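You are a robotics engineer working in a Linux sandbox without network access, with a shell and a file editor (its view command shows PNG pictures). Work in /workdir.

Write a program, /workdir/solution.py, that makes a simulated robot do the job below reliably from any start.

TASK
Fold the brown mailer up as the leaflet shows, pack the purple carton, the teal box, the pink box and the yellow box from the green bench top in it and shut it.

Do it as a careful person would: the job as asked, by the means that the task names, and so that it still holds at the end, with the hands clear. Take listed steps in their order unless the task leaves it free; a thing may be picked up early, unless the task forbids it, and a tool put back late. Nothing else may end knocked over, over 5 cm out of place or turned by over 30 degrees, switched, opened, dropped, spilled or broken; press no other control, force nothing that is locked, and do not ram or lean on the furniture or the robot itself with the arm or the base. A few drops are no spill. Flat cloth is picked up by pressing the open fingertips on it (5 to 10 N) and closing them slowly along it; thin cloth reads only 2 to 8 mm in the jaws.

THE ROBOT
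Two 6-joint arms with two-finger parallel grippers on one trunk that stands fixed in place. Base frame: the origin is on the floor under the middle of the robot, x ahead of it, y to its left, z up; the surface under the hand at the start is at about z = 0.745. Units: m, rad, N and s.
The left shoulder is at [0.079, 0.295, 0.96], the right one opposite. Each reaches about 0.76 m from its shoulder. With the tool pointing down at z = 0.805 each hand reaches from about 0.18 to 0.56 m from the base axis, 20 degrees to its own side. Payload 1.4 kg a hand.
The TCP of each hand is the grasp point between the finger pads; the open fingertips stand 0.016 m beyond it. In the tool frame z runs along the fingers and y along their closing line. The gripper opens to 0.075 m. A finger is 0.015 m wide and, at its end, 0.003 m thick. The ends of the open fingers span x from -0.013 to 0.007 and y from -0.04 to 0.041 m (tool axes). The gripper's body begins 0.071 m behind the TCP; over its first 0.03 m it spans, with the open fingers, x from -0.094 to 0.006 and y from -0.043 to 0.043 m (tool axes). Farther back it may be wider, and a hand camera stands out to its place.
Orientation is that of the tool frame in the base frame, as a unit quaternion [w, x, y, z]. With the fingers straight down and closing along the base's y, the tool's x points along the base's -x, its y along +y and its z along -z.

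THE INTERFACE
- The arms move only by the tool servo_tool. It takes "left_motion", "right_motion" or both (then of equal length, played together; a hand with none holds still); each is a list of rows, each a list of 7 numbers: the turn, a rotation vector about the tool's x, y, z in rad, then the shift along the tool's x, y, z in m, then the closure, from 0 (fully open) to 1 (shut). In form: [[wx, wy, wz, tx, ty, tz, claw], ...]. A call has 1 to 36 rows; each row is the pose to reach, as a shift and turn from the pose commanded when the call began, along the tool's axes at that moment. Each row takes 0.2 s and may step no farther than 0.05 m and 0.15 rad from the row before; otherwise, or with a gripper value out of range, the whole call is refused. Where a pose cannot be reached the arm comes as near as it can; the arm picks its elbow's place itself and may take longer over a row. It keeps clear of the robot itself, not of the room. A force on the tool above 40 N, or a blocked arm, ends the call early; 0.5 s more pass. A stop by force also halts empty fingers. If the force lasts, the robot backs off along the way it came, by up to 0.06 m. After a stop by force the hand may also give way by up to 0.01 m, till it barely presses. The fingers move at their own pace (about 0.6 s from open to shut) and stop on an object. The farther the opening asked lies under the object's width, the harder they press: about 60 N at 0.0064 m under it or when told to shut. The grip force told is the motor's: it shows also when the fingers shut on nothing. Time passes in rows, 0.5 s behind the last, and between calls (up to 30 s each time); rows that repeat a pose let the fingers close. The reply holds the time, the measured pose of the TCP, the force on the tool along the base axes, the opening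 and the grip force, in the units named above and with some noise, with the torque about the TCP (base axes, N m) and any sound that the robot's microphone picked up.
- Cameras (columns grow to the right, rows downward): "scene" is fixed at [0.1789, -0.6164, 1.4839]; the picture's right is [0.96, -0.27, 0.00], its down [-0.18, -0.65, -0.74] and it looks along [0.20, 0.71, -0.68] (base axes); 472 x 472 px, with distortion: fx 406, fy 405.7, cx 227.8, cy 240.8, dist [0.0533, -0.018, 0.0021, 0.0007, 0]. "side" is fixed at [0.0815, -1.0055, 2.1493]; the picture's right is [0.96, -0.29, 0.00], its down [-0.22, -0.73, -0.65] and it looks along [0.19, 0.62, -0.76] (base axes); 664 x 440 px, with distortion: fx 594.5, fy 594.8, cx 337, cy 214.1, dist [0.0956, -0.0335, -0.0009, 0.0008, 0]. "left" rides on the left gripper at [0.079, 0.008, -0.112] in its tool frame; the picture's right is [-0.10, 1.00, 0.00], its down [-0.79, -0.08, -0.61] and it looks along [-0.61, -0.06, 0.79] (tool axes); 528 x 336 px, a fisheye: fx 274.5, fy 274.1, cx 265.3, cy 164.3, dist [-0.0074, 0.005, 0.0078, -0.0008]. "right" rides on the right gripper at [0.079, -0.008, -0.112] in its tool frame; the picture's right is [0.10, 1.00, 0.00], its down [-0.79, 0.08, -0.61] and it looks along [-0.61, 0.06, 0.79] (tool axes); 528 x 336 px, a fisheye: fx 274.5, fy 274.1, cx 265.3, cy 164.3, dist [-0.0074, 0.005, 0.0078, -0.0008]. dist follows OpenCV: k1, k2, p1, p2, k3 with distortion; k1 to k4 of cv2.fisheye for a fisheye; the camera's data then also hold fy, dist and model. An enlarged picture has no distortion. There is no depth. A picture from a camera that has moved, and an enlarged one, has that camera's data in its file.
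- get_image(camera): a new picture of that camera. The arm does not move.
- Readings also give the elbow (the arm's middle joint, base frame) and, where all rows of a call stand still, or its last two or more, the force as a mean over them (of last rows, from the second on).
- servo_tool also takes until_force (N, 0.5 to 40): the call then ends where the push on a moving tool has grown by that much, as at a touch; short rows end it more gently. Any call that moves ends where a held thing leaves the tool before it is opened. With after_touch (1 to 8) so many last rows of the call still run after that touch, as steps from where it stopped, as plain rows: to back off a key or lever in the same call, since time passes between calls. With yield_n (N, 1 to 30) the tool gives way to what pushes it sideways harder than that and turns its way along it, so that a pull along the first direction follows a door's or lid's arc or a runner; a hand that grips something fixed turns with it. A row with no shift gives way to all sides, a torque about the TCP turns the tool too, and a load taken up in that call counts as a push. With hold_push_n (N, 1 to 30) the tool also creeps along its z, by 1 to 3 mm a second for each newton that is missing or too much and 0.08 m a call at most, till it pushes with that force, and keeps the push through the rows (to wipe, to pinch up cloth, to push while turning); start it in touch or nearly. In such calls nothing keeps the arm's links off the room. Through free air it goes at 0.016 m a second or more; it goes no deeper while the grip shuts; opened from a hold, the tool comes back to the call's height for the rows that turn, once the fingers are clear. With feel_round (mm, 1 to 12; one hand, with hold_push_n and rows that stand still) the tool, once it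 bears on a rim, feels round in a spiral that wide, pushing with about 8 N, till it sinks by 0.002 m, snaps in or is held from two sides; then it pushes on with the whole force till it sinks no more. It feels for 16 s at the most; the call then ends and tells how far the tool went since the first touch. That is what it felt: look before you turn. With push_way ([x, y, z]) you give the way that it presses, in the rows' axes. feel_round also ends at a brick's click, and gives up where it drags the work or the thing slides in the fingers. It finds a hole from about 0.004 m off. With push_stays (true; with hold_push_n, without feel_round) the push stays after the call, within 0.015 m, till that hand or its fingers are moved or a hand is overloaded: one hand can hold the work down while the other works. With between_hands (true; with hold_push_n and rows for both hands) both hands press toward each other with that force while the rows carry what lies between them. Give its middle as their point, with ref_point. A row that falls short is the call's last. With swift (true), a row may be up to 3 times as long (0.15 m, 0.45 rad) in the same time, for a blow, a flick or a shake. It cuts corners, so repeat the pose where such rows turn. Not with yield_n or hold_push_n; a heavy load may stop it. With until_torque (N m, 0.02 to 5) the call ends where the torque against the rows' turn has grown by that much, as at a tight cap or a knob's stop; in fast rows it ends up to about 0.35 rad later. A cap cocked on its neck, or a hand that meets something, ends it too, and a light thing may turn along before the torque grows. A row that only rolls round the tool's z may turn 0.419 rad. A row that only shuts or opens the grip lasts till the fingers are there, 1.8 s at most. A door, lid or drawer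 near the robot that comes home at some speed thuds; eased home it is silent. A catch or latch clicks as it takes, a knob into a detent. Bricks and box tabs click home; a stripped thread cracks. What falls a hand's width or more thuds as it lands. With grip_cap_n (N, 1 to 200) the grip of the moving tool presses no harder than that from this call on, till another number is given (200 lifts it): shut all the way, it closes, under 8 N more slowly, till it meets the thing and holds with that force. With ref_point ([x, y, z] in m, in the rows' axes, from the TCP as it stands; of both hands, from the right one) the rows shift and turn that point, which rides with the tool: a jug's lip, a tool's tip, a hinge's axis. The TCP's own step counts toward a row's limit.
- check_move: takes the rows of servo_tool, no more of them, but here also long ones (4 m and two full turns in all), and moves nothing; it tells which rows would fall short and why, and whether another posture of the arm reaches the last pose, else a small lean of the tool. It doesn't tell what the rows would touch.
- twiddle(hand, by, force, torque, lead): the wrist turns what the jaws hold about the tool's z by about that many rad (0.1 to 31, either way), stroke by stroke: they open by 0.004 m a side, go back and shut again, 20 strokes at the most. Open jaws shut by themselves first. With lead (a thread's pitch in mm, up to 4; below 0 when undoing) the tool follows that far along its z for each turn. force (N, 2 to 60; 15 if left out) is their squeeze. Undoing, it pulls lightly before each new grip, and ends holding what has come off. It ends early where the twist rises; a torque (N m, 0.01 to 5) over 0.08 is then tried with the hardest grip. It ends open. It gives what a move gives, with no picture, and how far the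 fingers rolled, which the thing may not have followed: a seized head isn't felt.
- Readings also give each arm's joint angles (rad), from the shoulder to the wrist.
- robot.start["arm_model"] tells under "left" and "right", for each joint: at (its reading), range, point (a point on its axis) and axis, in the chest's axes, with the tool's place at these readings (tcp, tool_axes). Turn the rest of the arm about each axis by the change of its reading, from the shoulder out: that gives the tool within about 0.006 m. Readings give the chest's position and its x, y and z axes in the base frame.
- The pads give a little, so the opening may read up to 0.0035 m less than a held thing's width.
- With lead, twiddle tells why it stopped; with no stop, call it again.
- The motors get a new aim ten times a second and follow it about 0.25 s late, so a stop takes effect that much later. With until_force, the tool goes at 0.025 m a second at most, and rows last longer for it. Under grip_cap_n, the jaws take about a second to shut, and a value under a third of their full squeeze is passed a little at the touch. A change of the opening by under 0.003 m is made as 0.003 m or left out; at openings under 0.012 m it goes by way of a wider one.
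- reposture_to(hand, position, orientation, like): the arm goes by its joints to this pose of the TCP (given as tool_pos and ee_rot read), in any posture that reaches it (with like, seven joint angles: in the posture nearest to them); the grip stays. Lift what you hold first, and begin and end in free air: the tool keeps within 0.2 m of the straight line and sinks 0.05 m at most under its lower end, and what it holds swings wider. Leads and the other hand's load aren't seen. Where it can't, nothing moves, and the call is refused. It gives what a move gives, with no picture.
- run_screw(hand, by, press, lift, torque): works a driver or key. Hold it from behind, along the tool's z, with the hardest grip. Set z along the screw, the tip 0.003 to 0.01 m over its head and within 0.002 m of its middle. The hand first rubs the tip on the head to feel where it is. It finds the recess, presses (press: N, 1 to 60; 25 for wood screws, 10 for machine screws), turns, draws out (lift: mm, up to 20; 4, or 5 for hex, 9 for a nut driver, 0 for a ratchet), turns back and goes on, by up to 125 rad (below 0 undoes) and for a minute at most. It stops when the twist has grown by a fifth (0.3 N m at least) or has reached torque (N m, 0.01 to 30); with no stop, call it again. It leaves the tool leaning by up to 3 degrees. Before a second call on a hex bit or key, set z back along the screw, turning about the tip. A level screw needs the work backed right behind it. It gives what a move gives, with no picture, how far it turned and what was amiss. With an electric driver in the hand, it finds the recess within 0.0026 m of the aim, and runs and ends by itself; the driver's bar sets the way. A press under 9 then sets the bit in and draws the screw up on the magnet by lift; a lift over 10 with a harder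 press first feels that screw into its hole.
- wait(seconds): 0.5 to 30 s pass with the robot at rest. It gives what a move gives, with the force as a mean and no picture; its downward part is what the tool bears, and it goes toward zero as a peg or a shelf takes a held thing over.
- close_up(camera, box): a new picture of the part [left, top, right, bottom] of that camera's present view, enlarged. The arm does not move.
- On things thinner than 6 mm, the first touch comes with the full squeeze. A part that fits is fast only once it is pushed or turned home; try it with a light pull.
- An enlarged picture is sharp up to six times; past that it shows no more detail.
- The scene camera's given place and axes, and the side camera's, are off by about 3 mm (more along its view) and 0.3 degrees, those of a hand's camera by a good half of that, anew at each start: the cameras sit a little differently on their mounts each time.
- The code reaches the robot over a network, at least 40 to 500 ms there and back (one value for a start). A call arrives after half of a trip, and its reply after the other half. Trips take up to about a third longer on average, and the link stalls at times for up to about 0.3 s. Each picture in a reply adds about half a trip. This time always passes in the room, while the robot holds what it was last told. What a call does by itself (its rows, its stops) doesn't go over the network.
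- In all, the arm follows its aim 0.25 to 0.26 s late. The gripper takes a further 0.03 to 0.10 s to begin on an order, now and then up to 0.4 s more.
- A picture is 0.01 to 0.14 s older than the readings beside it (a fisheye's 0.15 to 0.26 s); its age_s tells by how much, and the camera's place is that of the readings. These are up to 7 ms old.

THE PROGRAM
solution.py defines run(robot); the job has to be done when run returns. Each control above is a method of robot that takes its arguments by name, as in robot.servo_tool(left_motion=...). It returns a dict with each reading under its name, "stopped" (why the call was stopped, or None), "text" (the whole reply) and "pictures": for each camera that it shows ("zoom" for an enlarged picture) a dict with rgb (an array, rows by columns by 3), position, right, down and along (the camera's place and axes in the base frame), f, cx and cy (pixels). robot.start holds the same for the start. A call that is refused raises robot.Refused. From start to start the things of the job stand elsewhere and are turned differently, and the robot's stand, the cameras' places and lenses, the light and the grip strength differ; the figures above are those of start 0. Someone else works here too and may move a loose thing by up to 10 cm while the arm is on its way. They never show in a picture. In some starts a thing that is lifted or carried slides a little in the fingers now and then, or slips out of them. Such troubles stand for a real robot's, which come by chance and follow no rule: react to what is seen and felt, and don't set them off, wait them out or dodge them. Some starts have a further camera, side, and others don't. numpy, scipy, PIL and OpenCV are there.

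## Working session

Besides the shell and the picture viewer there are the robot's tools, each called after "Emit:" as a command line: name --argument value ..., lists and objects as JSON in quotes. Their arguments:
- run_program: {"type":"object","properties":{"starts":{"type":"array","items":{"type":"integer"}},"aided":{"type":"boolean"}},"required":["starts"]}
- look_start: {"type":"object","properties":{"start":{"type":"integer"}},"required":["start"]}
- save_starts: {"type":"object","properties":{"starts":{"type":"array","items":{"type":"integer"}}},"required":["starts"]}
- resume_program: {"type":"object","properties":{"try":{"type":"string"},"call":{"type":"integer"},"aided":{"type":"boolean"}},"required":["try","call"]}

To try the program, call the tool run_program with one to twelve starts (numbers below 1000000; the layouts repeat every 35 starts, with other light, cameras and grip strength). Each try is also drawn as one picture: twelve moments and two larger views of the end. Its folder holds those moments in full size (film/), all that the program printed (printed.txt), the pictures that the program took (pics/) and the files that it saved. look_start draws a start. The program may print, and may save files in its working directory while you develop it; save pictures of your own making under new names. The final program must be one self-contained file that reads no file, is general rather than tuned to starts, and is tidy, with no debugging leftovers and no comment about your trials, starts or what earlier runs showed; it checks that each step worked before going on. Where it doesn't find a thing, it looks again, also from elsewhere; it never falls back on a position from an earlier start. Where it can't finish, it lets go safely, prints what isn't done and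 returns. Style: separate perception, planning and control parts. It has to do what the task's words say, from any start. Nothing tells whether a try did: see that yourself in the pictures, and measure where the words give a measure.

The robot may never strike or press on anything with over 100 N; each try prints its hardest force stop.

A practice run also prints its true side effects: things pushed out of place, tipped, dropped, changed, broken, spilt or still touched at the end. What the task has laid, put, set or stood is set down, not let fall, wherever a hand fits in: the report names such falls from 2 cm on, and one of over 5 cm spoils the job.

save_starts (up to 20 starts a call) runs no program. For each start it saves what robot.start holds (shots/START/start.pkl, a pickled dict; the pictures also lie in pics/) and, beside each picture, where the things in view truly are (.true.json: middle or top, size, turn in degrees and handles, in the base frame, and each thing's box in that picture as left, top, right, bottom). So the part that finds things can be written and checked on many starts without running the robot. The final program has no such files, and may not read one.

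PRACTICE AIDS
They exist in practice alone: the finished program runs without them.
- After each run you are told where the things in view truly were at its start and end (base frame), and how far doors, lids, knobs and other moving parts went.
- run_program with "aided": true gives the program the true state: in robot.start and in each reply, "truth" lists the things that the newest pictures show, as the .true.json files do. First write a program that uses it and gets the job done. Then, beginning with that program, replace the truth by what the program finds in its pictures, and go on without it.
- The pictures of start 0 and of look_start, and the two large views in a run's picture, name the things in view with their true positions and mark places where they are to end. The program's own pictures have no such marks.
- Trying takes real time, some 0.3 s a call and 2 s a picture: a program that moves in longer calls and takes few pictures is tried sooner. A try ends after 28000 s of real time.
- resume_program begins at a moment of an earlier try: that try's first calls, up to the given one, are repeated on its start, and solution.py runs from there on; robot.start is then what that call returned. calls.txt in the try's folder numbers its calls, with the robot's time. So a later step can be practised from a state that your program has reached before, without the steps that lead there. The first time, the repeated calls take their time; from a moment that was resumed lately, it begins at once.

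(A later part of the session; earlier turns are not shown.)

```bash
cd /workdir; cat dev/rig.py dev/arm.py dev/model.py
```

```text
from arm import *
KP=np.array([80,80,80,10,10,10.]);FLEX=np.array([1,1,1,7.5,7.5,7.5])*1e-3
class Abort(Exception): pass
class Wp:
    """fingertip pose, opening (mm), force (base axes) exerted at tool point `at` (mm from the tip centre), extra torque"""
    def __init__(s,T,w=None,F=(0,0,0),at=(0,0,0),M=(0,0,0)):
        s.T=T;s.w=w;F=np.asarray(F,float);s.wr=np.r_[F,np.cross(T[:3,:3]@(TIP+np.array(at)/1000),F)+M]
class Rig2(Rig):
    def __init__(s,robot,cal,state=None):
        super().__init__(robot,cal,state);s.wr={h:np.zeros(6) for h in H};s.bias={h:np.zeros(6) for h in H};s.W=None;s.truth=robot.start.get('truth')
        if state: s.wr,s.W,s.bias=state['wr'],state['W'],state['bias']
        s.t0=time.time()
    def save(s):
        s.states[s.n]=pickle.loads(pickle.dumps({k:getattr(s,k) for k in ('C','g','qd','way','n','wr','W','bias')}));pickle.dump(s.states,open('states.pkl','wb'))
    def track(s):
        if s.truth and any(x['name']=='brown mailer' for x in s.truth):
            c,y,_=mailer(s.truth);s.W=flat(c[0],c[1],np.radians(y))
    def ang(s): return {k.replace('right ','R').replace('left ','L').replace(' wall','').replace(' ','_'):v for k,v in angles(s.truth or []).items()}
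    def D(s,v): return s.W[:3,:3]@np.asarray(v,float)
    def ql(s,h):
        q=s.q(h);qc=s.kin[h].ik(s.C[h],q)[0];return q-FLEX*KP*(qc-q)
    def true(s,h,q=None): return true_pose(s.kin[h],s.cal[h],s.ql(h),0)
    def force(s,h):
        q=s.q(h);qc=s.kin[h].ik(s.C[h],q)[0];way=s.way[h];tau=KP*(qc-q-way*np.where(way>0,FRIC_P,FRIC_N));Jm=s.kin[h].jac(q)[1]
        w=1/(KP*FRIC_P);return np.linalg.lstsq(Jm[:3].T*w[:,None],tau*w,rcond=None)[0]
    def go(s,v=0.15,w=0.7,tag='',hold=0,quiet=False,df=6,fix=False,**kw):
        paths={h:kw.pop(h) for h in H if h in kw};paths={h:(p if isinstance(p,list) else [p]) for h,p in paths.items()}
        cur={h:(s.aim(h),s.wr[h],s.g[h]) for h in paths};R={h:[] for h in paths}
        for i in range(max(len(p) for p in paths.values())):
            nxt={}
            for h,p in paths.items():
                e=p[min(i,len(p)-1)];e=e if isinstance(e,Wp) else Wp(e);nxt[h]=(e.T,e.wr,cur[h][2] if e.w is None else G(e.w))
            k=1
            for h in paths:
                d=inv(cur[h][0])@nxt[h][0];k=max(k,int(np.ceil(max(np.linalg.norm(d[:3,3])/(v*.2),np.linalg.norm(rvec(d[:3,:3]))/(w*.2),np.linalg.norm((cur[h][1]-nxt[h][1])[:3])/df)-1e-6)))
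            for h in paths: R[h]+=[(interp(cur[h][0],nxt[h][0],j/k),cur[h][1]+(nxt[h][1]-cur[h][1])*j/k,nxt[h][2]) for j in range(1,k+1)]
            cur=nxt
        out={};QC={h:[] for h in R}
        for h in R:
            q=s.qd[h];way=s.way[h].copy();out[h]=[];ref=s.ql(h) if fix else q.copy()
            for T,wr,g in R[h]:
                qn,e=s.solve(h,T,q)
                if e>2e-3: s.say('!! reach',tag,h,round(e,4),np.round(qn,2));raise Abort
                d=qn-ref;mv=np.abs(d)>.002;way[mv]=np.sign(d[mv]);ref[mv]=qn[mv];q=qn
                qc=q+way*np.where(way>0,FRIC_P,FRIC_N)*(1+FLEX*KP)+s.kin[h].jac(q)[1].T@wr*(1/KP+FLEX)+s.bias[h]
                if (qc<s.kin[h].rng[:,0]).any() or (qc>s.kin[h].rng[:,1]).any(): s.say('!! limit',tag,h,np.round(qc,2));raise Abort
                out[h].append((s.kin[h].fk(qc),g,q,way.copy(),wr));QC[h].append(qc)
            out[h]+=[out[h][-1]]*hold
        cl=min(clearance(s.kin,{h:out[h][i][2] if h in mv else s.qd[h] for h in H},{h:.075*(1-(out[h][i][1] if h in mv else s.g[h])) for h in H}) for i in range(len(next(iter(out.values())))) for mv in ([list(out)]+[[h] for h in out] if len(out)>1 else [list(out)]))
        if cl<8: s.say('!! arms',tag,round(cl))
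        for h in out:
            bd=min(body_gap(s.kin[h],q,.075*(1-e[1])) for e,q in zip(out[h],QC[h]))
            far=max(np.linalg.norm((e[0]-s.kin[h].fk(e[2]))[:3,3]) for e in out[h])
            if far>.12: s.say('!! offset',tag,h,round(far*1000))
            if bd<0: s.say('!! body',tag,h,round(bd))
        o2={h:[] for h in out};cur=dict(s.C)
        for i in range(len(next(iter(out.values())))):
            Dl=[inv(cur[h])@out[h][i][0] for h in out];k=int(max(max(np.linalg.norm(d[:3,3])/.049,np.linalg.norm(rvec(d[:3,:3]))/.148) for d in Dl))+1
            for h in out: o2[h]+=[(interp(cur[h],out[h][i][0],j/k),*out[h][i][1:]) for j in range(1,k+1)];cur[h]=out[h][i][0]
        n=len(next(iter(o2.values())))
        for a in range(0,n,36):
            args={}
            for h in o2:
                Ci=inv(s.C[h]);args[h+'_motion']=[[*rvec((Ci@e[0])[:3,:3]).tolist(),*(Ci@e[0])[:3,3].tolist(),float(e[1])] for e in o2[h][a:a+36]]
            r=s.r.servo_tool(**args,**kw);s.last=r;s.n+=1;s.truth=r.get('truth')
            for h in o2: s.C[h],s.g[h],s.qd[h],s.way[h],s.wr[h]=o2[h][min(a+36,n)-1]
            if r['stopped'] or 'out of reach' in r['text']:
                for h in o2: s.C[h]=s.M(h);s.qd[h]=s.q(h);s.wr[h]=np.zeros(6)
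                s.log(tag,list(o2));s.say(r['stopped'])
                if 'until_force' not in kw and 'left the tool' not in (r['stopped'] or ''): raise Abort
                return r
        s.save()
        if not quiet: s.log(tag,list(o2))
        return r
    def log(s,tag,hs=H):
        r=s.last;Wi=inv(s.W);s.save();f=lambda v,d=0:'('+' '.join(f'{x:.{d}f}' for x in v)+')';L=[]
        for h in hs:
            T=Wi@s.tip(h);A=Wi@s.aim(h)
            L.append(f"{h[0]}{f(T[:3,3]*1000)} e{f((T-A)[:3,3]*1000)} r{f(np.degrees(rvec(T[:3,:3]@A[:3,:3].T)))} F{f(Wi[:3,:3]@s.force(h),1)} R{f(Wi[:3,:3]@r[h+'_wrist_force'])} w{r[h+'_grip_width']*1000:.1f}")
        b=brief(r['truth']) if r.get('truth') else '';same=b==getattr(s,'lastb',None);s.lastb=b
        s.say(f"#{s.n} {tag}",*L,'' if same else '| '+b,*[l for l in r['text'].split('\n') if not l.startswith(('t:','left_','right_','left joints','right joints','chest','stops so far')) and l not in (r['stopped'] or '')])
    def see(s,P=(0,0,20),rad=200,c='scene'):
        cam=s.zoom(c,tf(s.W,np.array(P)/1000),rad/1000);s.save();return cam
    def F(s,p,z,x,w,toward,**k):
        """waypoint that puts the pad of the finger lying on the side `toward` at p"""
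        T=s.P(p,z,x);sg=np.sign(T[:3,1]@s.D(toward));F=s.D(k.pop('F',(0,0,0)))
        return Wp(off(T,y=-sg*w/2),k.pop('grip',w),F=F,at=(0,sg*w/2,0),**k)
    def T(s,p,z=(0,0,-1),x=(0,-1,0),w=None,F=(0,0,0)): return Wp(s.P(p,z,x),w,F=s.D(F))
def start(robot,n,resume=None):
    b=Rig2(robot,pickle.load(open(f'/workdir/dev/c{n}.pkl','rb')),load_state(*resume) if resume else None);b.cams=start_cams(n)
    if b.W is None:
        t=json.load(open(f'/workdir/shots/{n}/pics/000_scene.true.json'))['things'];c,y,_=mailer(t);b.W=flat(c[0],c[1],np.radians(y))
    return b
def guarded(f):
    def run(robot):
        try: f(robot)
        except Abort: pass
    return run
def lean(a,d): 
    """tool z that points down and by a degrees toward the horizontal direction d"""
    return np.array([d[0]*sd(a),d[1]*sd(a),-cd(a)])
HS=np.array([[-3,0,5,9],[-15,0,-30,16],[-85,0,-65,16],[-85,35,-78,14],[-85,-35,-78,14],[-20,35,-82,14],[-20,-35,-82,14],[88,0,-110,16],[35,0,-118,8],[-45,0,-125,32]])/1000
def hull(k,q,w):
    T,P,A=k.chain(q);t=np.linspace(0,1,6)[:,None];c=np.vstack([HS[:2,:3]+[0,w/2,0],HS[:2,:3]-[0,w/2,0],HS[2:,:3]])
    return np.vstack([P[i]+(P[i+1]-P[i])*t for i in (2,3,4)]+[tf(T,c)]),np.r_[np.repeat([.044,.052,.04],6),HS[:2,3],HS[:,3]]
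def clearance(kin,q,w):
    (a,r),(b,_)=[hull(kin[h],q[h],w[h]) for h in H];return (np.linalg.norm(a[:,None]-b[None],axis=2)-r[:,None]-r[None]).min()*1000
def body_gap(k,q,w):
    p,r=hull(k,q,w);e=np.maximum(p[:,[0,2]]-[.175,.885],0);d=(np.linalg.norm(e,axis=1)-r).min()
    return 1000*min(d,(np.linalg.norm(p[18:]-k.P[1],axis=1)-r[18:]-.075).min())
from model import *
from scipy.optimize import least_squares
FRIC_P=np.array([8,23,15,22,18,20])*1e-3
FRIC_N=np.array([6,29,20,27,20,20])*1e-3
TIP=np.array([-0.001,0,0.016])
QMID=np.array([.5,.5,1.6,.8,1.57,0])
def grav(T,P,A):
    pts=[(P[1]+P[2])/2,(P[2]+P[3])/2,P[4],tf(T,[-.044,0,-.1])];tau=np.zeros(6)
    for p,mm,f in zip(pts,[1.4,1.0,.7,.9],[1,2,3,5]):
        d=p-P[:f+1];tau[:f+1]+=-9.81*mm*(A[:f+1,0]*d[:,1]-A[:f+1,1]*d[:,0])
    return tau
# calibration vector: offsets 6, sag 3, play 1, base 6, mount 6
PRIOR=np.r_[.02,.03,.03,.08,.03,.04, .05,.08,.1, .003, .01,.01,.006,.005,.005,.01, .002,.002,.003,.003,.003,.003]
def true_pose(kin,p,q,way=0):
    g=grav(*kin.chain(q));d=p[:6]-p[9]*np.asarray(way,float);d[1:4]+=p[6:9]*(g[1:4]-[8,5,.8])*.01
    return pose(rot(p[13:16]),p[10:13]+[.3,0,.8]-rot(p[13:16])@[.3,0,.8])@kin.fk(q+d)
def calibrate(kin,data):
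    def f(x,show=False):
        out=[]
        for q,way,Tt in data:
            P=true_pose(kin,x,q,way)@pose(rot(x[19:22]),x[16:19]);out.append(np.r_[(P-Tt)[:3,3]*1000,rvec(P[:3,:3]@Tt[:3,:3].T)*200]/.5)
        return np.array(out)*.5 if show else np.r_[np.ravel(out),x/PRIOR]
    x=least_squares(f,np.zeros(22)).x
    return x,f(x,True)
class Rig(Bot):
    def __init__(s,robot,cal,state=None):
        super().__init__(robot);s.cal=cal;s.way={h:np.zeros(6) for h in H};s.out=open('log.txt','w')
        s.qd={h:s.q(h) for h in H};s.states={}
        if state: s.C,s.g,s.qd,s.way,s.n=[state[k] for k in ('C','g','qd','way','n')]
        s.qc={h:s.kin[h].ik(s.C[h],s.q(h))[0] for h in H}
    def say(s,*a): print(*a,file=s.out,flush=True)
    def true(s,h,q=None): return true_pose(s.kin[h],s.cal[h],s.q(h) if q is None else q,s.way[h])
    def tip(s,h): return s.true(h)@pose(p=TIP)
    def aim(s,h): return true_pose(s.kin[h],s.cal[h],s.qd[h])@pose(p=TIP)
    def solve(s,h,T,q):
        T=T@pose(p=-TIP);k=s.kin[h]
        for _ in range(3):
            q,e=k.ik(T@inv(true_pose(k,s.cal[h],q))@k.fk(q),q)
        return q,e
    def move(s,v=0.15,w=0.6,tag='',ff=1.0,hold=0,**kw):
        """fingertip paths in true coordinates"""
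        paths={h:kw.pop(h) for h in H if h in kw};paths={h:(p if isinstance(p,list) else [p]) for h,p in paths.items()}
        C=s.C;s.C={h:s.aim(h) for h in H};R=s.rows(paths,v,w);s.C=C
        out={};qs={}
        for h in R:
            q=s.qd[h];way=s.way[h].copy();out[h]=[];qs[h]=[];worst=0;ref=q.copy()
            for T,g in R[h]:
                qn,e=s.solve(h,T,q);worst=max(worst,e);d=qn-ref;mv=np.abs(d)>.0015;way[mv]=np.sign(d[mv]);ref[mv]=qn[mv];q=qn
                qc=q+ff*way*(np.where(way>0,FRIC_P,FRIC_N)+s.cal[h][9]);out[h].append((s.kin[h].fk(qc),g));qs[h].append((q,way.copy()))
            out[h]+=[out[h][-1]]*hold;qs[h]+=[qs[h][-1]]*hold
            if worst>1e-3: s.say('!! reach',tag,h,round(worst,4),np.round(q,2))
        o2={h:[] for h in out};q2={h:[] for h in out};cur=dict(s.C)
        for i in range(len(next(iter(out.values())))):
            D=[inv(cur[h])@out[h][i][0] for h in out];k=int(max(max(np.linalg.norm(d[:3,3])/.049,np.linalg.norm(rvec(d[:3,:3]))/.148) for d in D))+1
            for h in out:
                o2[h]+=[(interp(cur[h],out[h][i][0],j/k),out[h][i][1]) for j in range(1,k+1)];q2[h]+=[qs[h][i]]*k;cur[h]=out[h][i][0]
        out,qs=o2,q2
        n=len(next(iter(out.values())))
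        for a in range(0,n,36):
            args={}
            for h in out:
                Ci=inv(s.C[h]);args[h+'_motion']=[[*rvec((Ci@T)[:3,:3]).tolist(),*(Ci@T)[:3,3].tolist(),float(g)] for T,g in out[h][a:a+36]]
            r=s.r.servo_tool(**args,**kw);s.last=r;s.n+=1
            for h in out:
                s.C[h],s.g[h]=out[h][min(a+36,n)-1];s.qd[h],s.way[h]=qs[h][min(a+36,n)-1]
            if r['stopped']:
                for h in out: s.C[h]=s.M(h);s.qd[h]=s.q(h)
                s.say(r['stopped'])
                break
        s.log(tag,list(out));return r
    def save(s):
        s.states[s.n]=pickle.loads(pickle.dumps({k:getattr(s,k) for k in ('C','g','qd','way','n')}));pickle.dump(s.states,open('states.pkl','wb'))
    def log(s,tag,hs=H):
        r=s.last;Wi=inv(s.W);s.save()
        s.raw=getattr(s,'raw',[]);s.raw+=[(h,s.q(h),s.kin[h].ik(s.C[h],s.q(h))[0],np.r_[r[h+'_wrist_force'],r.get(h+'_wrist_torque',[0,0,0])]) for h in H];pickle.dump(s.raw,open('raw.pkl','wb'))
        for h in hs:
            T=Wi@s.tip(h);A=Wi@s.aim(h)
            s.say(f"#{s.n} t={r['t']} {tag} {h[0]} tip={np.round(T[:3,3]*1000,1)} err={np.round((T-A)[:3,3]*1000,1)} dR={np.round(np.degrees(rvec(T[:3,:3]@A[:3,:3].T)),1)} F={np.round(Wi[:3,:3]@r[h+'_wrist_force'],1)} w={r[h+'_grip_width']}",*[l for l in r['text'].split('\n') if not l.startswith(('t:','left_','right_','left joints','right joints','chest')) and l not in (r['stopped'] or '') and not l.startswith('stops so far')])
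        if r.get('truth'): s.say('     ',brief(r['truth']))
    def see(s,tag='',P=(0,0,.02),rad=.2,c='scene'):
        cam=s.zoom(c,tf(s.W,P),rad);s.save()
        if s.truth: s.say(f'  pic {s.n}',tag,mailer(s.truth),{k.replace('right ','R').replace('left ','L').replace(' wall',''):v for k,v in angles(s.truth).items() if abs(v)>.5})
        return cam
    def P(s,p,z=(0,0,-1),x=(0,-1,0)):
        return s.W@pose(frame(z,x),np.array(p)/1000)
def load_state(run,n): return pickle.load(open(f'/workdir/runs/{run}/states.pkl','rb'))[n]
def sd(a): return np.sin(np.radians(a))
def cd(a): return np.cos(np.radians(a))
DOWN=frame([0,0,-1],[-1,0,0])
def auto_cal(b,n=8):
    views=[(.00,.15,.90,0,0,0),(.10,.14,.84,-.5,-.3,1.4),(-.02,.17,.83,-.6,0,1.5),(.06,.12,.83,0,-.5,.7),(-.03,.13,.85,0,0,-.1),(.08,.18,.88,-.3,-.6,0),(.0,.19,.82,.15,-.1,1.2),(.04,.12,.86,-.7,-.2,.6)]
    data={h:[] for h in H};c=b.W[:3,3];cx=np.clip(c[0],.36,.42);cy=np.clip(c[1],-.05,.08)
    for dx,dy,z,rx,ry,rz in views[:n]:
        T={h:(pose(rot([rx*sg,ry,0])@rot([0,0,-sg*rz])@DOWN,[cx+dx,cy+sg*dy,z]),1) for h,sg in(('left',1),('right',-1))}
        b.move(**T,hold=1,v=.2,w=.7,tag='cal')
        for h in H:
            cam=b.pic(h);Tc,k,res=fit_flat(cam,b.W);Tt=Tc@inv(cam.T)@b.M(h);b.say(h,k,round(res,2))
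            if k>60 and res<.5: data[h].append((b.q(h),b.way[h].copy(),Tt))
    cal={}
    for h in H:
        cal[h],o=calibrate(b.kin[h],data[h]);b.say(np.round(cal[h]*1000,1),o.std(0))
    pickle.dump(data,open('caldata.pkl','wb'));pickle.dump(cal,open('cal.pkl','wb'));b.cal=cal;b.save()

def begin(robot,start,W,resume=None):
    b=Rig(robot,pickle.load(open(f'/workdir/dev/c{start}.pkl','rb')),load_state(*resume) if resume else None);b.cams=start_cams(start);b.W=flat(W[0],W[1],np.radians(W[2]));return b
def off(T,x=0,y=0,z=0): return T@pose(p=np.array([x,y,z])/1000)
def G(w): return 1-w/75
def hz(b,h,box=(150,60,380,290),tag=''):
    r=b.r.close_up(camera=h,box=list(box));b.n+=1;b.truth=r.get('truth');b.save()
    if b.truth: b.say(f'  pic {b.n}',tag,mailer(b.truth),{k.replace('right ','R').replace('left ','L').replace(' wall',''):v for k,v in angles(b.truth).items() if abs(v)>.15})

def brief(t):
    c,y,tl=mailer(t) if any(x['name']=='brown mailer' for x in t) else ('','','')
    return f"{c} {y} {tl} "+' '.join(f"{k.replace('right ','R').replace('left ','L').replace(' wall','').replace(' ','_')}={v}" for k,v in sorted(angles(t).items()) if abs(v)>.5)

def about(T,p,axis,deg):
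    R=rot(unit(axis)*np.radians(deg));p=np.asarray(p,float);return pose(R,p-R@p)@T
from base import *
HALF=0.0014
def _mir(p): return [(-x,y) for x,y in p[::-1]]
_ear=[(95,62.4),(146,62.4),(150,66.4),(150,109.3),(125.3,123.2),(95,125.6)]
RIGHT={
 'front_ear':('front',[(x,-y) for x,y in _ear[::-1]],95),
 'back_ear':('back',_ear,95),
 'outer':('base',[(98.2,-59),(104,-60.4),(166.2,-60.4),(166.2,60.4),(104,60.4),(98.2,59)],98.2),
 'top':('outer',[(166.2,-56.3),(173.2,-56.1),(173.2,56.1),(166.2,56.3)],166.2),
 'inner':('top',[(173.2,-56.1),(239.5,-53.4),(239.5,-43),(242.4,-41),(242.4,-21.5),(239.5,-19.5),(239.5,19.5),(242.4,21.5),(242.4,41),(239.5,43),(239.5,53.4),(173.2,56.1)],173.2),
 'wing':('lid',[(87.4,130),(96,131),(107,135.5),(117,142.5),(127,152),(137,164),(146.2,178.5),(146.2,215),(87.4,235.5)],87.4)}
PANELS={
 'base':(None,[(-98.2,-59),(98.2,-59),(98.2,59),(-98.2,59)],None),
 'front':('base',[(-95,-127),(-11,-127),(-9.5,-121.5),(-5.5,-117.5),(0,-116),(5.5,-117.5),(9.5,-121.5),(11,-127),(95,-127),(95,-59),(-95,-59)],((0,-59),(-1,0))),
 'back':('base',[(-95,59),(95,59),(95,127),(-95,127)],((0,59),(1,0))),
 'lid':('back',[(-87.4,127),(87.4,127),(87.4,242),(-87.4,242)],((0,127),(1,0))),
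 'tuck':('lid',[(-82.6,242),(82.6,242),(82.6,283),(81,291),(76.5,298),(70,302.3),(62,304),(-62,304),(-70,302.3),(-76.5,298),(-81,291),(-82.6,283)],((0,242),(1,0)))}
for n,(par,poly,x) in RIGHT.items():
    for s,side in((1,'R'),(-1,'L')):
        PANELS[n+side]=(par+side if par in RIGHT else par,poly if s>0 else _mir(poly),((s*x,0),(0,-s)))
def panel_frames(ang):
    F={}
    for n,(par,poly,hinge) in PANELS.items():
        if par is None: F[n]=pose(p=[0,0,HALF]);continue
        p=np.array([*hinge[0],0])/1000;R=cv2.Rodrigues(np.array([*hinge[1],0.])*np.radians(ang.get(n,0)))[0]
        F[n]=F[par]@pose(R,p-R@p)
    return F
def outline(step=5):
    out={}
    polys={n:np.array(v[1],np.float32) for n,v in PANELS.items()}
    for n,poly in polys.items():
        P=[];N=[]
        for a,b in zip(poly,np.roll(poly,-1,0)):
            L=np.linalg.norm(b-a);k=int(round(L/step));d=(b-a)/L;nr=np.array([d[1],-d[0]])
            if L<4: continue
            for i in range(k):
                p=a+(b-a)*(i+.5)/k
                if any(cv2.pointPolygonTest(o,tuple(map(float,p+nr*.7)),False)>0 for m,o in polys.items() if m!=n): continue
                P.append([*p,0]);N.append([*nr,0])
        if P: out[n]=(np.array(P)/1000,np.array(N))
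    return out
OUT=outline()
def chroma(rgb):
    f=rgb.astype(np.float32);return (f[...,0]-f[...,1])/(f[...,0]+f[...,1]+20)
def sample(img,uv):
    return cv2.remap(img,uv[...,0].astype(np.float32),uv[...,1].astype(np.float32),cv2.INTER_LINEAR,borderMode=cv2.BORDER_CONSTANT,borderValue=float('nan'))
def fit_flat(cam,W,T=None,ranges=(40,30,20,12,8,5,4,3)):
    """camera pose against the flat blank at W"""
    T=cam.T.copy() if T is None else T.copy();ch=cv2.GaussianBlur(chroma(cam.rgb),(0,0),.8)
    P=tf(W,np.vstack([v[0] for v in OUT.values()])+[0,0,HALF]);N=np.vstack([v[1] for v in OUT.values()])@W[:3,:3].T
    for r in ranges:
        Q=P+np.outer(np.where(((T[:3,3]-P)*N).sum(1)>0,-1,1),[0,0,HALF])
        u=cam.proj(Q,T);t=cam.proj(Q+np.cross([0,0,1],N)*1e-3,T)-u;n=np.c_[t[:,1],-t[:,0]];n/=np.linalg.norm(n,axis=1)[:,None]
        n*=np.sign((n*(cam.proj(Q+N*1e-3,T)-u)).sum(1))[:,None]
        s=np.arange(-r-3,r+3.1,.5);v=sample(ch,u[:,None]+n[:,None]*s[None,:,None])
        g=v[:,:-6]-v[:,6:];g=np.nan_to_num(g)
        g[(v[:,:-6]<0.02)|(v[:,6:]>-0.03)]=0
        sc=s[3:-3];j=np.argmax(g*(1-.3*np.abs(sc)/r),1);gm=g[np.arange(len(j)),j];ok=gm>.08
        wgt=np.clip(g-gm[:,None]*.5,0,None)*(np.abs(sc[None]-sc[j][:,None])<3);d=(wgt*sc).sum(1)/(wgt.sum(1)+1e-9)
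        Jm=[]
        for k in range(6):
            e=np.zeros(6);e[k]=1e-4;Jm.append(((cam.proj(Q,T@pose(rot(e[3:]),e[:3]))-u)*n).sum(1)/1e-4)
        Jm=np.array(Jm).T[ok];d=d[ok];x=np.zeros(6)
        for it in range(6):
            res=d-Jm@x;w=1/(1+(res/(r*.25 if it else r))**2)
            pr=np.diag([1/.01**2]*3+[1/.05**2]*3)*(r*r if r>8 else .1)
            x=np.linalg.solve(Jm.T@(Jm*w[:,None])+pr,Jm.T@(w*d))
        T=T@pose(rot(x[3:]),x[:3])
    return T,int(ok.sum()),float(np.median(np.abs(res)))
def draw(cam,W,ang={},T=None,scale=1,img=None,col=(0,0,255)):
    im=cv2.resize(cam.rgb[:,:,::-1],None,fx=scale,fy=scale,interpolation=cv2.INTER_CUBIC) if img is None else img
    F=panel_frames(ang)
    for n,(P,N) in OUT.items():
        for u in cam.proj(tf(W@F[n],P),T):
            if np.abs(u).max()<5000: cv2.circle(im,tuple(int(v) for v in (u+.5)*scale),1,col,-1)
    return im
```

```bash
cd /workdir; cat dev/base.py dev/fast.py dev/shape.py; cat tools/d.sh tools/show.sh tools/dry.py
```

```text
import numpy as np, cv2, json, pickle, time
from scipy.spatial.transform import Rotation as Ro
np.set_printoptions(precision=4,suppress=True,linewidth=160)
def unit(v):
    v=np.asarray(v,float); return v/(np.linalg.norm(v)+1e-12)
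def rot(v): return Ro.from_rotvec(v).as_matrix()
def rvec(R): return Ro.from_matrix(R).as_rotvec()
def pose(R=np.eye(3),p=(0,0,0)):
    T=np.eye(4);T[:3,:3]=R;T[:3,3]=p;return T
def inv(T): return pose(T[:3,:3].T,-T[:3,:3].T@T[:3,3])
def tf(T,P): return np.asarray(P,float)@T[:3,:3].T+T[:3,3]
def flat(x,y,yaw,z=0.745): return pose(rot([0,0,yaw]),[x,y,z])
def frame(z,x):
    z=unit(z);x=np.asarray(x,float);x=unit(x-z*(x@z));return np.c_[x,np.cross(z,x),z]
def read_pose(r,h):
    w=r[h+'_ee_rot'];return pose(Ro.from_quat([*w[1:],w[0]]).as_matrix(),r[h+'_tool_pos'])
def interp(A,B,s):
    return pose(A[:3,:3]@rot(s*rvec(A[:3,:3].T@B[:3,:3])),A[:3,3]*(1-s)+B[:3,3]*s)
J=[0,1,3,4,5,6]
class Kin:
    def __init__(s,m,chest=(0,0,0.96)):
        s.P=np.array(m['point'])[J]+chest;s.A=np.array([unit(a) for a in np.array(m['axis'])[J]])
        s.q0=np.array(m['at'])[J];s.rng=np.array(m['range'])[J]
        u,_,v=np.linalg.svd(np.array(m['tool_axes']).T)
        s.T0=pose(u@v,np.array(m['tcp'])+chest)
    def chain(s,q):
        T=np.eye(4);P=[];A=[]
        for i in range(6):
            P.append(T[:3,:3]@s.P[i]+T[:3,3]);A.append(T[:3,:3]@s.A[i])
            R=cv2.Rodrigues(s.A[i]*(q[i]-s.q0[i]))[0];T=T@pose(R,s.P[i]-R@s.P[i])
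        return T@s.T0,np.array(P),np.array(A)
    def fk(s,q): return s.chain(q)[0]
    def jac(s,q):
        T,P,A=s.chain(q);return T,np.r_[np.cross(A,T[:3,3]-P).T,A.T]
    def ik(s,T,q,n=40):
        q=np.array(q,float);W=np.array([1,1,1,.2,.2,.2])
        for _ in range(n):
            F,Jm=s.jac(q);e=np.r_[T[:3,3]-F[:3,3],cv2.Rodrigues(T[:3,:3]@F[:3,:3].T)[0].ravel()]*W
            if np.linalg.norm(e)<2e-5:break
            Jm=Jm*W[:,None];d=np.linalg.solve(Jm.T@Jm+1e-4*np.eye(6),Jm.T@e)
            q=np.clip(q+d*min(1,.4/np.abs(d).max()),s.rng[:,0],s.rng[:,1])
        return q,np.linalg.norm(e)
class Cam:
    def __init__(s,p):
        s.rgb=p.get('rgb');s.f=p['f'];s.fy=p.get('fy',s.f);s.cx=p['cx'];s.cy=p['cy']
        s.dist=np.array(p.get('dist',[0]*5),float);s.model=p.get('model','radial')
        u,_,v=np.linalg.svd(np.c_[p['right'],p['down'],p['along']]);s.T=pose(u@v,p['position'])
    def proj(s,P,T=None):
        c=tf(inv(s.T if T is None else T),P);c=np.atleast_2d(c);k=s.dist
        if s.model=='fisheye':
            r=np.hypot(c[:,0],c[:,1])+1e-12;t=np.arctan2(r,c[:,2]);t2=t*t
            d=t*(1+t2*(k[0]+t2*(k[1]+t2*(k[2]+t2*k[3]))))/r;x,y=c[:,0]*d,c[:,1]*d
        else:
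            z=np.maximum(c[:,2],1e-3);a,b=c[:,0]/z,c[:,1]/z;r2=np.minimum(a*a+b*b,2);g=1+r2*(k[0]+r2*(k[1]+r2*k[4]))
            x=a*g+2*k[2]*a*b+k[3]*(r2+2*a*a);y=b*g+k[2]*(r2+2*b*b)+2*k[3]*a*b
        return np.c_[s.f*x+s.cx,s.fy*y+s.cy]
def load_cam(f):
    p=json.load(open(f.replace('.png','.json')));p['rgb']=cv2.imread(f)[:,:,::-1].copy();return Cam(p)
H=('left','right')
class Bot:
    def __init__(s,robot,state=None):
        s.r=robot;s.last=robot.start
        s.model=pickle.load(open('/workdir/shots/0/start.pkl','rb'))['arm_model']
        s.kin={h:Kin(s.model[h]) for h in H}
        s.C={h:read_pose(s.last,h) for h in H};s.g={h:(1.0 if s.last[h+'_grip_width']<0.02 else 0.0) for h in H}
        s.n=0
    def M(s,h): return read_pose(s.last,h)
    def q(s,h): return np.array(s.last[h+'_joint angles'])[J]
    def rows(s,paths,v,w):
        n=max(len(p) for p in paths.values());out={h:[] for h in paths};cur={h:(s.C[h],s.g[h]) for h in paths}
        for i in range(n):
            nxt={}
            for h,p in paths.items():
                e=p[min(i,len(p)-1)];nxt[h]=e if isinstance(e,tuple) else (e,cur[h][1])
            k=1
            for h in paths:
                D=inv(cur[h][0])@nxt[h][0];k=max(k,int(np.ceil(max(np.linalg.norm(D[:3,3])/(v*.2),np.linalg.norm(rvec(D[:3,:3]))/(w*.2))-1e-9)))
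            for j in range(1,k+1):
                for h in paths: out[h].append((interp(cur[h][0],nxt[h][0],j/k),nxt[h][1]))
            cur=nxt
        return out
    def go(s,v=0.2,w=0.7,tag='',**kw):
        paths={h:kw.pop(h) for h in H if h in kw}
        paths={h:(p if isinstance(p,list) else [p]) for h,p in paths.items()}
        R=s.rows(paths,v,w);n=len(next(iter(R.values())))
        for a in range(0,n,36):
            args={}
            for h in R:
                Ci=inv(s.C[h]);args[h+'_motion']=[[*rvec((Ci@T)[:3,:3]).tolist(),*(Ci@T)[:3,3].tolist(),float(g)] for T,g in R[h][a:a+36]]
            r=s.r.servo_tool(**args,**kw);s.last=r;s.n+=1
            for h in R:
                s.C[h],s.g[h]=R[h][min(a+36,n)-1]
            if r['stopped']:
                for h in R: s.C[h]=s.M(h)
                break
        s.log(tag,list(R))
        return r
    def log(s,tag,hs=H):
        r=s.last
        for h in hs:
            M=s.M(h);print(f"#{s.n} t={r['t']} {tag} {h} M={M[:3,3]*1000} C-M={np.round((s.C[h]-M)[:3,3]*1000,1)} dR={np.round(np.degrees(rvec(s.C[h][:3,:3]@M[:3,:3].T)),1)} F={r[h+'_wrist_force']} w={r[h+'_grip_width']} q={np.round(s.q(h),2)}",r['stopped'] or '',[ (k,v) for k,v in r.items() if 'sound' in k or 'click' in k] or '')
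    def pic(s,c):
        r=s.r.get_image(camera=c);s.n+=1;s.truth=r.get('truth');return Cam(r['pictures'][c])
    def zoom(s,c,P,rad,cam=None):
        cam=cam or s.cams[c];u=cam.proj(np.array([P]))[0];d=np.linalg.norm(cam.T[:3,3]-P);k=cam.f*rad/d
        hh,ww=cam.rgb.shape[:2];k=min(k,hh/2-1);u=np.clip(u,k,[ww-k,hh-k])
        r=s.r.close_up(camera=c,box=[int(u[0]-k),int(u[1]-k),int(u[0]+k),int(u[1]+k)]);s.n+=1;s.truth=r.get('truth');return Cam(r['pictures']['zoom'])
def start_cams(n):
    st=pickle.load(open(f'/workdir/shots/{n}/start.pkl','rb'));return {c:Cam(p) for c,p in st['pictures'].items()}
def angles(truth):
    return {t['name'].replace('brown mailer ',''):t['now'] for t in truth if 'now' in t}
def mailer(truth):
    t=[t for t in truth if t['name']=='brown mailer'][0];return t['centre'],t['yaw'],t['tilt']
from shape import *
RNG=KIN['right'].rng
def ik_all(h,R,p):
    """R (n,3,3), p (n,3) fingertip poses -> q (n,6), ok, wrist point, j4 point, elbow"""
    sg=1 if h=='right' else -1
    Pw=p+R@(np.array([-.044,0,-.1663])-TIP);d=Pw-[.06,-.3*sg,.96];phi=np.arctan2(d[:,1],d[:,0])
    er=np.c_[np.cos(phi),np.sin(phi),0*phi];el=np.c_[-np.sin(phi),np.cos(phi),0*phi];z=R[:,:,2]
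    y5=np.arcsin(np.clip((z*el).sum(1),-1,1));pit=np.arctan2(-z[:,2],(z*er).sum(1));pit=np.where(pit<-1.6,pit+2*np.pi,pit)
    r=np.hypot(d[:,0],d[:,1])-.02-.074*np.cos(pit);hh=d[:,2]+.074*np.sin(pit)
    a,b,be=.264,np.hypot(.245,.06),np.arctan2(.06,.245);D=np.hypot(r,hh);c=(D*D-a*a-b*b)/(2*a*b);ok=np.abs(c)<1
    g=np.arccos(np.clip(c,-1,1));q2=np.arctan2(r,hh)-np.arctan2(b*np.sin(g),a+b*np.cos(g));q3=g+be;q4=pit-q2-q3+np.pi/2
    x0=-np.sin(pit)[:,None]*er-np.cos(pit)[:,None]*[0,0,1];y0=np.cross(z,x0);r6=np.arctan2((R[:,:,0]*y0).sum(1),(R[:,:,0]*x0).sum(1))
    q=np.c_[sg*phi,q2,q3,q4,np.pi/2-sg*y5,sg*r6];S=np.array([.06,-.3*sg,.96])
    return q,ok,Pw,S+er*(.02+r)[:,None]+hh[:,None]*[0,0,1],S+er*(.02+a*np.sin(q2))[:,None]+(a*np.cos(q2))[:,None]*[0,0,1]
def margin(q,ok): return np.where(ok,np.minimum((q-RNG[:,0]-[0,0,.45,0,0,0]).min(1),(RNG[:,1]-q).min(1)),-1)
def hand_pts(w):
    P=[]
    for d in (14,22,32,45,58,72,87):
        t=np.interp(d,[0,28,70,87],[2.5,7,25,25]);fl=np.interp(d,[0,8,87],[6,8,88])
        for x in np.linspace(7,-fl,int(fl/20)+2):
            for s in(1,-1): P.append([x,s*(w/2+t),-d,0])
    for d in(87,117):
        for x in(8,-26,-60,-95):
            for y in(-50,-17,17,50): P.append([x,y,-d,0])
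    P+=[[90,0,-128,20],[70,0,-128,16],[40,0,-128,9],[-44,0,-130,36],[-44,0,-160,36],[-44,0,-182,42]]
    return np.array(P)
RECT={n:(np.min(v[1],0),np.max(v[1],0)) for n,v in PANELS.items()}
def score(h,W,Rm,p,ang,w=0,skip=(),other=None,trunk=.17):
    """Rm (n,3,3) tool axes in the mailer frame, p tip (mm) -> joint margin, table gap, panel gap, trunk gap, other-arm gap"""
    p=np.broadcast_to(np.asarray(p,float),(len(Rm),3));R=W[:3,:3]@Rm;q,ok,Pw,P4,P3=ik_all(h,R,tf(W,p/1000));m=margin(q,ok)
    hp=hand_pts(w);X=p[:,None]+np.einsum('nij,kj->nki',Rm,hp[:,:3]);Wi=inv(W)
    L=np.stack([tf(Wi,x)*1000 for x in(Pw,P4,(P4*3+P3)/4,(P4+P3)/2,P3)],1);X=np.concatenate([X,L],1);rad=np.r_[hp[:,3],42,45,40,40,45]
    far=np.r_[hp[:,2]<-40,[True]*5];tab=(X[:,:,2]-rad)[:,far].min(1);tab=np.minimum(tab,(X[:,:,2]-rad).min(1)+8)
    F=panel_frames(ang);gap=np.full(len(R),999.)
    for n,(lo,hi) in RECT.items():
        if n in skip or abs(F[n][2,2]-1)<1e-6 and F[n][2,3]<.003: continue
        Y=tf(inv(F[n]),X/1000)*1000;e=np.maximum(np.maximum(lo-Y[...,:2],Y[...,:2]-hi),0)
        if n[:4]=='wing': e[...,0]=np.maximum(e[...,0],((np.abs(Y[...,0])-107)-(Y[...,1]-135))*.7)
        gap=np.minimum(gap,(np.sqrt((e*e).sum(2)+Y[...,2]**2)-rad-1.4+np.r_[np.clip(45+hp[:,2],0,99)*.4,[0]*5]).min(1))
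    B=tf(W,X/1000);e=np.maximum(B[...,[0,2]]-[trunk,.885],0);tr=(np.linalg.norm(e,axis=2)*1000-rad).min(1)
    og=np.full(len(R),999.)
    if other is not None:
        o,r=other;og=(np.linalg.norm(X[:,:,None]-o[None,None],axis=3)-rad[None,:,None]-r[None,None]).min((1,2))-20
    return m,tab,gap,tr,og,q,X,rad
def ori(lean_,az,roll):
    """tool leaning by lean_ with its body toward azimuth az (mailer frame); roll 0 = flat side up/inward"""
    lean_,az,roll=np.broadcast_arrays(*[np.radians(np.asarray(v,float)) for v in(lean_,az,roll)])
    u=np.stack([np.cos(az),np.sin(az),0*az],-1);z=-u*np.sin(lean_)[...,None]-np.cos(lean_)[...,None]*[0,0,1]
    x0=-u*np.cos(lean_)[...,None]+np.sin(lean_)[...,None]*[0,0,1];x=x0*np.cos(roll)[...,None]+np.cross(z,x0)*np.sin(roll)[...,None]
    return np.stack([x,np.cross(z,x),z],-1)
def on(panel,ang,x,y,out=0):
    """point (mm, mailer frame) on a panel, `out` beyond its outer (under) face"""
    return tf(panel_frames(ang)[panel],np.array([x,y,-1.4-out])/1000)*1000
def best(h,W,p,ang,leans=range(0,90,5),azs=range(-180,180,15),rolls=range(-180,180,30),n=3,side=None,**k):
    g=np.array(np.meshgrid(leans,azs,rolls)).reshape(3,-1).T;Rm=ori(*g.T)
    q,ok,*_=ik_all(h,W[:3,:3]@Rm,np.tile(tf(W,np.array(p)/1000),(len(g),1)));keep=margin(q,ok)>.05
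    if side is not None: keep&=Rm[:,:,2]@side<0
    g,Rm=g[keep],Rm[keep]
    if not len(g): return []
    m,tab,gap,tr,og,q,_,_=score(h,W,Rm,p,ang,**k);s=np.min([m*80,tab,gap+8,tr+5,og],0);i=np.argsort(-s)[:n]
    return [(tuple(int(v) for v in g[j]),round(m[j],2),int(tab[j]),int(gap[j]),int(tr[j]),int(og[j])) for j in i]
if __name__=='__main__':
    for h in H:
        q=np.array([.3,.7,1.3,.6,1.2,.5]);T=KIN[h].fk(q)@pose(p=TIP);print(ik_all(h,T[None,:3,:3],T[None,:3,3])[0])
from rig import *
def _grid(poly,step=3):
    poly=np.array(poly,np.float32);lo,hi=poly.min(0),poly.max(0)
    P=[(x,y) for x in np.arange(lo[0]+1,hi[0],step*2) for y in np.arange(lo[1]+1,hi[1],step*2) if cv2.pointPolygonTest(poly,(float(x),float(y)),False)>0]
    for a,b in zip(poly,np.roll(poly,-1,0)):
        k=int(np.linalg.norm(b-a)/step)+1;P+=[a+(b-a)*i/k for i in range(k)]
    return np.c_[np.array(P),np.zeros(len(P))]
GRID={n:_grid(v[1]) for n,v in PANELS.items()}
def hand_sdf(p,w):
    """p in the tip frame (mm); distances to fingers, body, camera"""
    x,y,d=p[:,0],np.abs(p[:,1])-w/2,-p[:,2]
    t=np.interp(d,[0,28,70,87],[2.5,7,25,25]);fl=np.interp(d,[0,8,87],[6,8,88])
    fing=np.max([-d,d-87,x-7,(-x-fl)*.73,-y,(y-t)*.95],0)
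    body=np.max([87-d,d-117,x-8,-x-95,np.abs(p[:,1])-50],0)
    mot=np.max([110-d,d-200,np.hypot(x+44,p[:,1])-36],0)
    stick=np.sqrt((x-np.clip(x,0,90))**2+p[:,1]**2+(d-128)**2)-np.interp(x,[55,75],[8,20])
    return fing,np.minimum(np.minimum(body,mot),stick)
CORN=np.array([[x,y,-d] for x in(8,-95) for y in(-50,50) for d in(87,117)]+[[90+a,c,-128+e] for a,c,e in 20*np.r_[np.eye(3),-np.eye(3)]])
def gaps(T,w,ang):
    """T tip pose in the mailer frame (m) -> {panel: (finger gap, body gap)}, lowest point of body"""
    F=panel_frames(ang);Ti=inv(T);out={}
    for n,P in GRID.items():
        f,b=hand_sdf(tf(Ti@F[n],P/1000)*1000,w);out[n]=(f.min()-1.4,b.min()-1.4)
    low=tf(T,np.vstack([CORN,[[-88,s*(w/2+25),-87] for s in(1,-1)]])/1000)[:,2].min()*1000
    return out,low
def grasp(panel,ang,p,d,side,tilt=0):
    """tip pose (mailer frame) on a panel: point p, pointing along d (blank axes), tool y along side*normal"""
    z=unit([*d,0]);y=np.array([0,0,side*1.]);return panel_frames(ang)[panel]@pose(np.c_[np.cross(y,z),y,z],[p[0]/1000,p[1]/1000,0])
MODEL=pickle.load(open('/workdir/shots/0/start.pkl','rb'))['arm_model'];KIN={h:Kin(MODEL[h]) for h in H}
def reach(h,Ts,w=10,q=None):
    """joint margin, trunk gap, lowest link, joint path"""
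    k=KIN[h];qs=[];m=9;bd=999;lo=999
    for i,T in enumerate(Ts):
        T=T@pose(p=-TIP)
        if q is None:
            best=None
            for s6 in(0,1.4,-1.4):
                qq,e=k.ik(T,QMID+[0,0,0,0,0,s6],50)
                if e<1e-3: best=qq;break
            if best is None: return -1,0,0,[]
            q=best
        q,e=k.ik(T,q,30)
        if e>1e-3: return -1+i/len(Ts)*.9,0,0,qs
        qs.append(q);m=min(m,(q-k.rng[:,0]-[0,0,.45,0,0,0]).min(),(k.rng[:,1]-q).min());bd=min(bd,body_gap(k,q,w/1000));p,r=hull(k,q,0);lo=min(lo,(p[:18,2]-r[:18]+.01).min()*1000-745)
    return m,bd,lo,qs
cd /workdir; python3 tools/dry.py "$@" 2>&1 | tail -${N:-8} | cut -c1-200 | uniq
cd /workdir; rm -f v/a.png; R=$(sh tools/last.sh); python3 - $R/log.txt <<'P'
import sys,re
for l in open(sys.argv[1]):
    l=re.sub(r' R\([^)]*\)','',l.rstrip());l=re.sub(r' \w+=-?[0-3]\.\d(?= |$)','',l);print(l.replace('front','f').replace('back','b'))
P
python3 tools/mont.py v/a.png ${1:-4} ${2:-0.8} $(ls $R/pics/*${3:-zoom}.png | grep -v /000_)
import sys,os,runpy; sys.path.insert(0,'/workdir/dev')
from arm import *
class Mock:
    class Refused(Exception): pass
    def __init__(s,n,state=None):
        s.start=pickle.load(open(f'/workdir/shots/{n}/start.pkl','rb'));s.kin={h:Kin(s.start['arm_model'][h]) for h in H}
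        s.C={h:read_pose(s.start,h) for h in H};s.q={h:np.array(s.start[h+'_joint angles'])[J] for h in H};s.t=0;s.w={h:.075 for h in H};s.pics=s.start['pictures']
        if state:
            s.C=dict(state['C']);s.q=dict(state['qd']);s.start=s.reply()
    def reply(s):
        r={'stopped':None,'text':'','t':round(s.t,1)}
        for h in H:
            T=s.kin[h].fk(s.q[h]);w=Ro.from_matrix(T[:3,:3]).as_quat()
            r.update({h+'_tool_pos':T[:3,3],h+'_ee_rot':[w[3],*w[:3]],h+'_wrist_force':[0,0,0],h+'_grip_force':0,h+'_grip_width':s.w[h],h+'_joint angles':np.insert(s.q[h],2,0)})
        return r
    def servo_tool(s,**kw):
        for h in H:
            if h+'_motion' not in kw: continue
            rows=kw[h+'_motion'];assert 1<=len(rows)<=36;C=s.C[h]
            for r in rows:
                T=C@pose(rot(r[:3]),r[3:6]);D=inv(s.C[h])@T;assert np.linalg.norm(D[:3,3])<=.05 and np.linalg.norm(rvec(D[:3,:3]))<=.15
                s.C[h]=T;q,_=s.kin[h].ik(T,s.q[h]);s.q[h]=np.clip(s.q[h],q-FRIC_P,q+FRIC_N);s.w[h]=.075*(1-r[6])
        s.t+=len(rows)*.2+.7
        return s.reply()
    def wait(s,seconds): return s.reply()
    def close_up(s,**k): return {'pictures':{'zoom':s.pics['scene']}}
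    def get_image(s,camera): return {'pictures':{camera:s.pics[camera]}}
if __name__=='__main__':
    os.makedirs('/tmp/dry',exist_ok=True);os.chdir('/tmp/dry')
    m=runpy.run_path('/workdir/solution.py')
    st=load_state(*m['RESUME']) if m.get('RESUME') else None
    m['run'](Mock(int(sys.argv[1]),st))
    L=open('log.txt').read().split('\n');print('\n'.join([l for l in L if '!!' in l or len(sys.argv)>2]+L[-2:]))
```

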